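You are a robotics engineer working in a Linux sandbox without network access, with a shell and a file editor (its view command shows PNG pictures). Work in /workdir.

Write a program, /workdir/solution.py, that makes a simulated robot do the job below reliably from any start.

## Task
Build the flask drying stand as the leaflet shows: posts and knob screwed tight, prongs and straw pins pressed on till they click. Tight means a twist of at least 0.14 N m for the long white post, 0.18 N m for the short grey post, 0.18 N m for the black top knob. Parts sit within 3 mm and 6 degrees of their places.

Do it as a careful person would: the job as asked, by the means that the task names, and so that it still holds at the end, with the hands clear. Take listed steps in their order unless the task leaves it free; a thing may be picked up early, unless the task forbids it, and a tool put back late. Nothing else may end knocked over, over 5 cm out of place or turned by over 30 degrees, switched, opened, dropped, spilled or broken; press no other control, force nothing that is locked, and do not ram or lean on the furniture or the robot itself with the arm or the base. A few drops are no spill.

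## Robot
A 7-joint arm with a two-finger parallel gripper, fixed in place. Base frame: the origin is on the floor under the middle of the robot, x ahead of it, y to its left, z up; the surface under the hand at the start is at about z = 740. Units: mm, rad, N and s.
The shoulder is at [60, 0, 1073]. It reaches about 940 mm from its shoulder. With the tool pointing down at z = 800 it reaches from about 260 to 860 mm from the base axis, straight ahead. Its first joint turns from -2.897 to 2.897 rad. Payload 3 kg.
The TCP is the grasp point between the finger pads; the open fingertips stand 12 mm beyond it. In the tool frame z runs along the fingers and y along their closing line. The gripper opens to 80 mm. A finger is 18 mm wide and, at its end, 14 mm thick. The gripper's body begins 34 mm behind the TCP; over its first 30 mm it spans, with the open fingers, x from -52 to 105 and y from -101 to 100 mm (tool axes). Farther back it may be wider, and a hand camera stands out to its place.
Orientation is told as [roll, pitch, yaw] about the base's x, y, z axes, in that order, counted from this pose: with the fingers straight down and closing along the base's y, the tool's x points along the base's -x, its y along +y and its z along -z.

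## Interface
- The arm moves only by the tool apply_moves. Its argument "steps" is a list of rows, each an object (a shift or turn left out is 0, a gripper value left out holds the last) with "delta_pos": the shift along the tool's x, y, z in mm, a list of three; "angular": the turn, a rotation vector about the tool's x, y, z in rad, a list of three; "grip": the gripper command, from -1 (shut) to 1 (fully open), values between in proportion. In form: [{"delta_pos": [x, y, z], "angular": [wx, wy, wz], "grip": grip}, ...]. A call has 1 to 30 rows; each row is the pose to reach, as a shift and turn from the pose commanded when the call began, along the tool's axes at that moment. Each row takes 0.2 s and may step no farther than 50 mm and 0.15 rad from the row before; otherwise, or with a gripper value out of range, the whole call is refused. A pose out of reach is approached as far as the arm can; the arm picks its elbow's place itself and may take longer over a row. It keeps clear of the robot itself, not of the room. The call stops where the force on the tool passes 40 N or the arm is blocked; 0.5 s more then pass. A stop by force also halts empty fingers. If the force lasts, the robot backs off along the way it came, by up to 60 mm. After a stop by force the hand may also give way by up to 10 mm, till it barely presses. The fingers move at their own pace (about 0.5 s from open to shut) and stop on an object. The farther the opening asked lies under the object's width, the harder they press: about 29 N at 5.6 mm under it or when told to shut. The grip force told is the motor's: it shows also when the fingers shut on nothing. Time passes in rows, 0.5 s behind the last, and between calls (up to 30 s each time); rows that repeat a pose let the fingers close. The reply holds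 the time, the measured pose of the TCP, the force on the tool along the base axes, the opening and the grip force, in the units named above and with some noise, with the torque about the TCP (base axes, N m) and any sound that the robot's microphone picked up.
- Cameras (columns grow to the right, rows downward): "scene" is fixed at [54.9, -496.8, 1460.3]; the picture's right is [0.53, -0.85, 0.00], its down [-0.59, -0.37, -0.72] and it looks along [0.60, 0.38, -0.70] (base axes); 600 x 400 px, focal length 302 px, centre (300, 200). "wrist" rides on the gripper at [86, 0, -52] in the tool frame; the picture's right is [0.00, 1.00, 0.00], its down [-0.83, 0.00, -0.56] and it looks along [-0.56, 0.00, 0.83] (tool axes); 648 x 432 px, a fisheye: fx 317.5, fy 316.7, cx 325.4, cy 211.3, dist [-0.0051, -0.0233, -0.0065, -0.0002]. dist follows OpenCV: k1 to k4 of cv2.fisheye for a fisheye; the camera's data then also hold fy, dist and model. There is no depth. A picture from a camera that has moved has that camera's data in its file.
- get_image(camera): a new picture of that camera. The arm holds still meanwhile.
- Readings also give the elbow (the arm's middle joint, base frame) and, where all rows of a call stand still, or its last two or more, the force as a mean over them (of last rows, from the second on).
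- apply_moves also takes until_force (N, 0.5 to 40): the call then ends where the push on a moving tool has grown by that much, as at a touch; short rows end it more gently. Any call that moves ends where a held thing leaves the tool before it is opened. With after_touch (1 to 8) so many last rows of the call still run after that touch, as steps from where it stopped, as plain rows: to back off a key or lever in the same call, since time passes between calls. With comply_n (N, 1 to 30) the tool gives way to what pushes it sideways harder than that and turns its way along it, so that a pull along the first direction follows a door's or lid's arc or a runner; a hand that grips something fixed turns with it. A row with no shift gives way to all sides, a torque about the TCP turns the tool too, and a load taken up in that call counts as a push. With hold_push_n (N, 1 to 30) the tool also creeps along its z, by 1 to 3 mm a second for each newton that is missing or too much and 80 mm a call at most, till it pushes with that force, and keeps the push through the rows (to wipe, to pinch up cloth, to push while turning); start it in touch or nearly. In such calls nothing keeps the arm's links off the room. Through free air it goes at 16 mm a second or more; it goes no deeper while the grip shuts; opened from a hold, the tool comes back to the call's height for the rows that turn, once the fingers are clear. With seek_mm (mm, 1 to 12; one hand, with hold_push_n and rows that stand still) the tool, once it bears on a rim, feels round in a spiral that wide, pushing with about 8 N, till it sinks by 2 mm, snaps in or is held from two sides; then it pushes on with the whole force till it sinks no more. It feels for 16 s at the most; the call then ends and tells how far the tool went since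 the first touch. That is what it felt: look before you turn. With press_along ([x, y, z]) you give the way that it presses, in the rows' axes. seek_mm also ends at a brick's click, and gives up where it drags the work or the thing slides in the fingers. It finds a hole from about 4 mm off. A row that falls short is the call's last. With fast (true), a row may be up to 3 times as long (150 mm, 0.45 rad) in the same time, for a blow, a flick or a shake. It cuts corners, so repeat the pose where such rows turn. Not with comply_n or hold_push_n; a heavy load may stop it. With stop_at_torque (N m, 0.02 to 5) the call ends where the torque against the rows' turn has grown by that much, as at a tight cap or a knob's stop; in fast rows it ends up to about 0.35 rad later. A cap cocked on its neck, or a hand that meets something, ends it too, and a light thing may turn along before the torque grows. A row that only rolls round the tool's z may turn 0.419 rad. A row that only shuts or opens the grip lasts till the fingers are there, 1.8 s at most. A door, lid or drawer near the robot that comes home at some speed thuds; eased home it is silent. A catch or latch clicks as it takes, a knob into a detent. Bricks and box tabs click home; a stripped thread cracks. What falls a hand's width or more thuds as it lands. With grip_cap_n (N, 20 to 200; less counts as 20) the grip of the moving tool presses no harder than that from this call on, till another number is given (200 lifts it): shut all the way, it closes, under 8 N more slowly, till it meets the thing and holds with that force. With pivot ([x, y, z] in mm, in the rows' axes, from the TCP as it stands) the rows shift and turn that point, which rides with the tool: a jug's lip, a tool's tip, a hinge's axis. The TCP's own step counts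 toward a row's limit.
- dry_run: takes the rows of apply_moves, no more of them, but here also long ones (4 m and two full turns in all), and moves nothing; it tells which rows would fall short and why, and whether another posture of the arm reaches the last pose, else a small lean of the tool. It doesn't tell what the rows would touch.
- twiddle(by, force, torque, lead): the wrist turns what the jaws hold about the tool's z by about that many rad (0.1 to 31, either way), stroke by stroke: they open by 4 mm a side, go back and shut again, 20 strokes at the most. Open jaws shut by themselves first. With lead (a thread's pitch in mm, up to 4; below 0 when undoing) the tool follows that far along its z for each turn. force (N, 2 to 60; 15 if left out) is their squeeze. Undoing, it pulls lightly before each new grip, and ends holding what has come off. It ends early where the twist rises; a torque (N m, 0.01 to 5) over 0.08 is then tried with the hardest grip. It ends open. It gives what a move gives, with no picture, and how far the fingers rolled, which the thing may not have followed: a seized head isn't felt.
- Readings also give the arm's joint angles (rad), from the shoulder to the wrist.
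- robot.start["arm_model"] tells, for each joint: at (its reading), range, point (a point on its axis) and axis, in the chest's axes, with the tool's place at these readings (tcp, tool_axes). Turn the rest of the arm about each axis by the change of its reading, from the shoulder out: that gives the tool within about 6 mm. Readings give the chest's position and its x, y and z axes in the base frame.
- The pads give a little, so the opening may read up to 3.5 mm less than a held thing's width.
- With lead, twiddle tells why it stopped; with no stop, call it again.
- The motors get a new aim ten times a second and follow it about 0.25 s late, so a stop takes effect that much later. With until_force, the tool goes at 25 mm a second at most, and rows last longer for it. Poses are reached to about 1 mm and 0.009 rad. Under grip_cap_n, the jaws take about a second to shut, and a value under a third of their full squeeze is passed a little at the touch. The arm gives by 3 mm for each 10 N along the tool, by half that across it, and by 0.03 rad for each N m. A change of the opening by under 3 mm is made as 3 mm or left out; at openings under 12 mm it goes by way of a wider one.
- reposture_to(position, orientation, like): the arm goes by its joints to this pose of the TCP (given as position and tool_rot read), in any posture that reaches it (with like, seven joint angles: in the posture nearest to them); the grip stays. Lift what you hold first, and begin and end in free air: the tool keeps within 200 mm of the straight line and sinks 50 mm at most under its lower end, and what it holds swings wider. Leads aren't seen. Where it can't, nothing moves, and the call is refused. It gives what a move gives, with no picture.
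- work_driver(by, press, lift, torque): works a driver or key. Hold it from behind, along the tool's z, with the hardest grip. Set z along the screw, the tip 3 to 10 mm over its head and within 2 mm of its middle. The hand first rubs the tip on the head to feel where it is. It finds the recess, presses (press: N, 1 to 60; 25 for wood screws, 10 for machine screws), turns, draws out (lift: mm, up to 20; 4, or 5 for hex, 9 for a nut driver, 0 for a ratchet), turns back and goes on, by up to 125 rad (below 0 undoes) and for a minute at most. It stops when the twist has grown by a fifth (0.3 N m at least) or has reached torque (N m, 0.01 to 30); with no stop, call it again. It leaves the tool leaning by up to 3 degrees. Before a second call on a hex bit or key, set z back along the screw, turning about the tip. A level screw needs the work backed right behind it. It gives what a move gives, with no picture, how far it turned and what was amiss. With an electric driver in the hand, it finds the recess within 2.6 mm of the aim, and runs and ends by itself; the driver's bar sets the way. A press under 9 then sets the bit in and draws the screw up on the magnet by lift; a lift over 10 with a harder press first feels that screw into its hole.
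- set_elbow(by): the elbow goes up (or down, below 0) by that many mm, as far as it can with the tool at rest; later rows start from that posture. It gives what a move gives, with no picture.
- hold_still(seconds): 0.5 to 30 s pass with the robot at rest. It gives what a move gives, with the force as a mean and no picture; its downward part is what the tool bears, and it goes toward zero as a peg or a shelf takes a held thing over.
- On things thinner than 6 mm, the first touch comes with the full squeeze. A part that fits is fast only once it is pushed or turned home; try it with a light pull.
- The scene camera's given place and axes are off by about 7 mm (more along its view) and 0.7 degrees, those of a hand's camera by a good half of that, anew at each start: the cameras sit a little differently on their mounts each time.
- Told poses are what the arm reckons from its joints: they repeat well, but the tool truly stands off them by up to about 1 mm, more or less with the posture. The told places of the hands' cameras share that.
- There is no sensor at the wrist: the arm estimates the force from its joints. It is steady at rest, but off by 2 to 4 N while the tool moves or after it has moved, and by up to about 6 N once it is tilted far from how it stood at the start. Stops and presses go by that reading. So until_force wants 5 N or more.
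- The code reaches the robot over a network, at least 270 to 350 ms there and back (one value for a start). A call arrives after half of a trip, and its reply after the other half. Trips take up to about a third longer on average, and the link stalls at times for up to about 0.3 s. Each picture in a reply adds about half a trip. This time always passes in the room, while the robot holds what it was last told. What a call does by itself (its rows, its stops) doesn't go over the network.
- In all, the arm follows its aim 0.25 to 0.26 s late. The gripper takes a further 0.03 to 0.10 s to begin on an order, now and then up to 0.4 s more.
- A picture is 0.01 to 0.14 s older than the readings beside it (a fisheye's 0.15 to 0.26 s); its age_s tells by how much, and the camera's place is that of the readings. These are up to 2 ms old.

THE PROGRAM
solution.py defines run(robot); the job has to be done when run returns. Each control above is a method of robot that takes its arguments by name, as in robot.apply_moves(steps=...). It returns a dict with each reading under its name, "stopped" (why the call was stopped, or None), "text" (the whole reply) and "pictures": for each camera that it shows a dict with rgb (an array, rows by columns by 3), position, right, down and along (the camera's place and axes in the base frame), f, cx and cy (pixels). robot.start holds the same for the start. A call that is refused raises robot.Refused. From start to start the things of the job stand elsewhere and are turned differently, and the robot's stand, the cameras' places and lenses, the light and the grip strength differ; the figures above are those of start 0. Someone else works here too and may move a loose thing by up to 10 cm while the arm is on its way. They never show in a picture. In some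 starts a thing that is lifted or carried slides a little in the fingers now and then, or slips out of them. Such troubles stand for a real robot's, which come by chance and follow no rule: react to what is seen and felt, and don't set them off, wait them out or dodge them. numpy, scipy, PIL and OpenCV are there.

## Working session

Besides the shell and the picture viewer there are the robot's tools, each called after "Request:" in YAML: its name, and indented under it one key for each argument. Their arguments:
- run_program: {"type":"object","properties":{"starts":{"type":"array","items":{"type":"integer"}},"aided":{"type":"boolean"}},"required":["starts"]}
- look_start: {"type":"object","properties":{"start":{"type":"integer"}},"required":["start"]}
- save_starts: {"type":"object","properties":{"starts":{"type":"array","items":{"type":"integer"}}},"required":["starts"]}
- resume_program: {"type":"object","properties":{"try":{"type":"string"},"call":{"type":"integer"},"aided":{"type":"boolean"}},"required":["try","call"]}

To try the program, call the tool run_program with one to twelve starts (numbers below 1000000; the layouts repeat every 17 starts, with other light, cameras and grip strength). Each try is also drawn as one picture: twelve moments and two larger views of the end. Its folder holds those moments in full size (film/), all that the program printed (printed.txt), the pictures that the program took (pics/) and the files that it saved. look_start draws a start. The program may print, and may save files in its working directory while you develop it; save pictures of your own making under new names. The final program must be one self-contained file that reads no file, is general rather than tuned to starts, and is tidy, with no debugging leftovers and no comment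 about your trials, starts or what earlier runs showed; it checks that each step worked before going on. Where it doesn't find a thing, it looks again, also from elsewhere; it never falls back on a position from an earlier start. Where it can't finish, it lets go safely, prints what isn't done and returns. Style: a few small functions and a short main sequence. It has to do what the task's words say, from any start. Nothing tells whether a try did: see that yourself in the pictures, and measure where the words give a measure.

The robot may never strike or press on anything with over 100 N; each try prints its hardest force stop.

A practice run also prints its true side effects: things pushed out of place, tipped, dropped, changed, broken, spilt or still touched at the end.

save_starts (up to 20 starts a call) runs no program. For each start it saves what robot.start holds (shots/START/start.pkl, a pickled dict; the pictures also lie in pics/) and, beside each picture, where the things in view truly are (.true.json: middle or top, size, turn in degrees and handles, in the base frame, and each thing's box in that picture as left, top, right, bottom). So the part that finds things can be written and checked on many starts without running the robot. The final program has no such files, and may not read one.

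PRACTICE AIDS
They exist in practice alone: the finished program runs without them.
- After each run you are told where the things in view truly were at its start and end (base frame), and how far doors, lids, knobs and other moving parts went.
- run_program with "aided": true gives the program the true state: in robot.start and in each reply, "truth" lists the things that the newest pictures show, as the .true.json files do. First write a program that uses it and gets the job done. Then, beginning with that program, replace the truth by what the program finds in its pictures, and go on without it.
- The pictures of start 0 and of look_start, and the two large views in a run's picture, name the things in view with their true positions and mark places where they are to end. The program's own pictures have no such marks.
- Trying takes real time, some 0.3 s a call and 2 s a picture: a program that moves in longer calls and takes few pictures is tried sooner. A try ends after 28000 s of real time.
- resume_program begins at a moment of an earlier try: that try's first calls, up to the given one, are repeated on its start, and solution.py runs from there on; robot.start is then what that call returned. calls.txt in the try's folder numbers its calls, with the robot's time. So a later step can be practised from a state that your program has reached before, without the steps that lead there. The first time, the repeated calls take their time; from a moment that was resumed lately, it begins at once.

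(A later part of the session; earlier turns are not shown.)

```bash
cd /workdir && cut -c1-210 runs/013_start0/printed.txt | head -70; cut -c1-250 runs/013_start17/printed.txt | sed -n '1,32p'
```

```text
shut 10.6 [623.5, -439.2, 819.5] [0.6, 0.8, -1.3] -0.14 w 20.6 29.0 j3 -0.6 j7 -0.96 mean force: [0.7, 0.71, -1.25]
down 19.7 [764.6, -19.8, 861.4] [-2.9, 2.9, 3.8] -0.02 w 20.6 29.7 j3 -0.5 j7 -0.28 
press 21.1 [764.6, -19.8, 861.4] [-3.9, 3.0, 5.7] -0.01 w 20.6 28.9 j3 -0.5 j7 -0.28 mean force: [-3.63, 2.97, 5.4]
turn 30.4 [765.0, -19.8, 857.5] [2.3, 3.7, -1.3] 0.01 w 21.0 29.1 j3 -0.8 j7 1.47 
   TRUTH long white post [765.0, -20.0, 836.0] 105.0 0 [781.0, 891.0]
turn 40.2 [765.1, -20.0, 856.4] [0.4, 2.9, -0.4] -0.19 w 20.8 29.1 j3 -0.8 j7 1.59 
   TRUTH long white post [765.0, -20.0, 835.0] -164.0 0 [780.0, 890.0]
turn 49.8 [765.0, -20.3, 855.1] [-1.0, 1.3, -1.2] -0.01 w 20.8 28.9 j3 -0.8 j7 1.61 
   TRUTH long white post [765.0, -20.0, 834.0] -76.0 0 [779.0, 889.0]
turn 59.7 [764.9, -20.6, 854.5] [-0.4, -0.7, -1.3] 0.18 w 20.8 29.2 j3 -0.8 j7 1.59 
   TRUTH long white post [765.0, -20.0, 833.0] 20.0 0 [778.0, 888.0]
twiddle 74.4 [764.8, -19.9, 854.1] [-0.2, 0.7, 0.0] -0.13 w 33.2 0.0 j3 -0.6 j7 0.20 mean force: [-0.15, 0.7, -0.16]|fingers rolled: 0.017|strokes: 2|stopped: the twist at the wrist rose to the torque asked for
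   TRUTH long white post [765.0, -20.0, 833.0] 20.0 0 [778.0, 888.0]
twiddle 86.1 [764.7, -19.7, 854.0] [-0.8, -0.7, -1.3] 0.01 w 33.2 0.1 j3 -0.6 j7 0.23 mean force: [-0.88, -0.61, -1.21]|fingers rolled: 0.017|strokes: 2|stopped: the twist at the wrist rose to the torque asked 
   TRUTH long white post [765.0, -20.0, 833.0] 20.0 0 [778.0, 888.0]
shut 99.3 [539.6, -73.4, 756.6] [-0.4, 0.7, 0.1] 0.1 w 24.8 28.8 j3 -0.4 j7 -0.60 mean force: [-0.33, 0.61, 0.05]
down 112.4 [765.7, -20.0, 872.6] [0.3, 1.1, 0.5] 0.23 w 24.8 28.5 j3 -0.6 j7 -0.28 
open 113.7 [765.5, -19.7, 871.4] [0.2, 0.9, -1.1] 0.16 w 39.9 0.0 j3 -0.6 j7 -0.28 mean force: [0.23, 1.04, -0.4]
   TRUTH green lid dish [765.0, -20.0, 866.0] -104.0 0 [856.0, 876.0]
shut 123.2 [650.2, -209.4, 792.8] [-1.3, -0.3, -1.3] 0.03 w 20.6 28.7 j3 -0.5 j7 -0.72 mean force: [-1.03, -0.14, -1.03]
down 132.8 [765.0, -20.1, 932.4] [3.0, 2.1, 0.9] -0.09 w 20.6 29.2 j3 -0.6 j7 -0.27 
press 134.3 [765.0, -20.2, 932.4] [1.5, 2.0, 5.8] -0.05 w 20.6 28.5 j3 -0.6 j7 -0.27 mean force: [1.11, 1.66, 5.03]
turn 143.0 [765.0, -20.4, 928.5] [1.3, 1.5, 1.1] 0.13 w 21.0 28.8 j3 -0.9 j7 1.48 
   TRUTH short grey post [765.0, -20.0, 921.0] 37.0 0 [879.0, 963.0]
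turn 152.8 [765.0, -20.2, 927.5] [0.0, 1.9, 2.2] -0.06 w 21.0 28.9 j3 -0.9 j7 1.59 
   TRUTH short grey post [765.0, -20.0, 920.0] 129.0 0 [878.0, 962.0]
turn 162.4 [765.0, -20.3, 926.4] [-0.5, 1.1, 1.6] -0.06 w 20.8 29.0 j3 -0.9 j7 1.60 
   TRUTH short grey post [765.0, -20.0, 919.0] -135.0 0 [877.0, 961.0]
turn 172.2 [765.1, -20.2, 925.7] [-0.4, 0.5, 1.5] -0.17 w 20.6 29.0 j3 -0.9 j7 1.60 
   TRUTH short grey post [765.0, -20.0, 918.0] -40.0 0 [876.0, 960.0]
twiddle 188.1 [765.3, -20.4, 925.6] [-0.1, 0.2, -1.8] -0.02 w 33.0 0.1 j3 -0.7 j7 0.57 mean force: [0.04, 0.2, -1.88]|fingers rolled: 0.209|strokes: 2|stopped: the twist at the wrist rose to the torque asked fo
   TRUTH short grey post [765.0, -20.0, 918.0] -64.0 0 [876.0, 960.0]
twiddle 199.8 [765.1, -20.1, 925.6] [0.9, 0.4, -1.1] 0.06 w 33.0 0.1 j3 -0.7 j7 0.62 mean force: [0.82, 0.4, -1.08]|fingers rolled: 0.017|strokes: 2|stopped: the twist at the wrist rose to the torque asked for
   TRUTH short grey post [765.0, -20.0, 918.0] -66.0 0 [876.0, 960.0]
shut 213.8 [732.4, -310.8, 760.5] [-0.8, -0.3, -2.2] -0.04 w 25.2 28.8 j3 -0.5 j7 -1.01 mean force: [-0.91, -0.21, -2.25]
down 227.2 [764.9, -20.3, 948.5] [0.0, -0.4, 0.7] 0.21 w 25.2 28.8 j3 -0.6 j7 -0.25 
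open 228.5 [764.7, -20.3, 946.9] [1.2, 0.2, -2.0] 0.03 w 40.1 0.1 j3 -0.6 j7 -0.25 mean force: [0.79, -0.06, -1.3]
   TRUTH seal hanger [771.0, -31.0, 938.0] 30.0 0 [928.0, 948.0]
Traceback (most recent call last):
  File "solution.py", line 137, in run
    if x==375: tower(a,np.array([0,0.]))
               ~~~~~^^^^^^^^^^^^^^^^^^^^
  File "solution.py", line 118, in tower
    pick(a,k['centre'][:2],740+15,46,top=880); fit(a,T,960+15,952+15,RR(),1060); spin(a,'knob',46); truth(a,'hanger')
           ~^^^^^^^^^^
TypeError: 'NoneType' object is not subscriptable
shut 8.5 [780.8, 181.5, 800.0] [1.4, 0.4, -0.1] 0.33 w 44.9 31.1 j3 -0.2 j7 0.42 mean force: [1.31, 0.57, -0.1]
down 18.7 [675.3, -19.8, 838.0] [1.3, -0.1, 1.9] 0.31 w 44.9 31.3 j3 0.0 j7 -0.23 stopped in row 11: the force on the tool changed by as much as was asked; the commanded pose now lies on the row's line, as far along as the tool got
open 20.1 [675.3, -19.8, 838.0] [1.5, -0.2, 1.5] 0.31 w 61.9 0.0 j3 0.0 j7 -0.23 mean force: [1.47, -0.15, 1.54]
   TRUTH brush cup [675.0, -20.0, 814.0] 166.0 0 [778.0, 850.0]
shut 28.3 [671.1, 196.9, 825.0] [0.2, 1.2, 0.8] 0.17 w 2.9 30.6 j3 -0.0 j7 0.30 mean force: [0.24, 1.22, 0.66]
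down 38.4 [667.1, 36.2, 868.1] [0.9, -0.3, 2.3] 0.14 w 2.9 30.5 j3 -0.1 j7 0.02 stopped in row 12: the force on the tool changed by as much as was asked; the commanded pose now lies on the row's line, as far along as the tool got
   TRUTH straw pin [667.0, 36.0, 833.0] -55.0 0 [783.0, 883.0]
push8 40.5 [667.0, 36.4, 868.1] [0.8, -1.2, 8.3] 0.1 w 2.9 31.1 j3 -0.1 j7 0.02 mean force: [1.0, -1.18, 6.75]
push16 42.2 [667.7, 36.5, 866.5] [-0.7, -1.1, 15.5] 0.18 w 2.9 31.0 j3 -0.1 j7 0.02 mean force: [-0.76, -0.99, 14.37]
push26 43.9 [667.9, 36.0, 862.7] [-1.7, -0.7, 25.4] 0.23 w 2.9 30.6 j3 -0.1 j7 0.01 mean force: [-1.61, -0.93, 21.45]|heard: snap
   TRUTH straw pin [667.0, 36.0, 828.0] -54.0 0 [778.0, 878.0]
open 46.5 [667.8, 36.0, 862.6] [0.0, 0.3, 1.9] 0.19 w 23.9 0.1 j3 -0.1 j7 0.02 mean force: [-0.09, 0.3, 2.08]
   TRUTH straw pin [667.0, 36.0, 828.0] -54.0 0 [778.0, 878.0]
shut 55.9 [718.2, 248.9, 824.3] [0.5, 0.9, 0.8] 0.2 w 2.9 30.4 j3 0.0 j7 0.37 mean force: [0.52, 0.89, 0.81]
down 66.8 [667.3, -75.9, 867.0] [0.6, 0.2, 2.6] 0.29 w 2.9 30.6 j3 -0.1 j7 -0.17 stopped in row 12: the force on the tool changed by as much as was asked; the commanded pose now lies on the row's line, as far along as the tool got
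   TRUTH straw pin [667.0, -76.0, 833.0] -125.0 0 [783.0, 883.0]
push8 68.9 [667.1, -75.7, 867.0] [0.1, 0.4, 8.7] 0.26 w 2.9 31.1 j3 -0.1 j7 -0.17 mean force: [0.34, 0.39, 7.06]
push16 70.6 [667.3, -75.6, 862.5] [0.6, 0.2, 8.0] 0.31 w 2.9 30.9 j3 -0.1 j7 -0.17 mean force: [-0.69, 0.43, 10.62]|heard: snap
push26 72.2 [668.7, -76.2, 861.9] [-2.4, 0.5, 26.6] 0.22 w 2.9 30.6 j3 -0.1 j7 -0.18 mean force: [-1.85, 0.17, 22.43]
   TRUTH straw pin [668.0, -76.0, 828.0] -126.0 1 [778.0, 878.0]
open 74.4 [669.4, -76.3, 861.6] [1.6, 0.8, 0.7] 0.09 w 23.9 0.0 j3 -0.1 j7 -0.18 mean force: [1.01, 1.09, 1.32]
   TRUTH straw pin [668.0, -76.0, 828.0] -126.0 1 [778.0, 878.0]
shut 84.1 [578.2, 171.4, 857.7] [0.9, -0.3, 0.7] 0.15 w 11.1 31.0 j3 0.1 j7 0.35 mean force: [0.89, -0.38, 0.93]
down 97.0 [769.7, 92.0, 896.8] [-0.1, 1.0, 6.1] 0.19 w 11.1 30.8 j3 -0.1 j7 1.65 
   TRUTH flask prong [770.0, 92.0, 849.0] -72.0 0 [779.0, 918.0]
push8 99.1 [769.4, 91.8, 896.8] [1.2, 2.6, 7.5] 0.19 w 11.1 30.8 j3 -0.1 j7 1.65 mean force: [0.99, 2.2, 7.05]
push16 100.7 [770.0, 92.0, 896.6] [0.2, 1.3, 15.4] 0.22 w 11.1 30.7 j3 -0.1 j7 1.65 mean force: [0.11, 1.4, 13.84]
push26 102.3 [770.4, 92.0, 895.5] [-6.0, 0.1, 25.7] 0.31 w 11.1 30.5 j3 -0.1 j7 1.65 mean force: [-4.61, 0.37, 23.09]|heard: snap
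   TRUTH flask prong [770.0, 92.0, 848.0] -72.0 0 [778.0, 917.0]
open 104.9 [770.2, 92.0, 895.4] [0.9, 1.4, 0.7] 0.29 w 30.0 0.1 j3 -0.1 j7 1.65 mean force: [0.82, 1.35, 0.85]
   TRUTH flask prong [770.0, 92.0, 848.0] -72.0 0 [778.0, 917.0]
shut 116.2 [786.9, 279.1, 858.3] [1.1, 0.9, 1.7] 0.24 w 11.1 30.6 j3 0.1 j7 0.41 mean force: [1.09, 0.87, 1.59]
```

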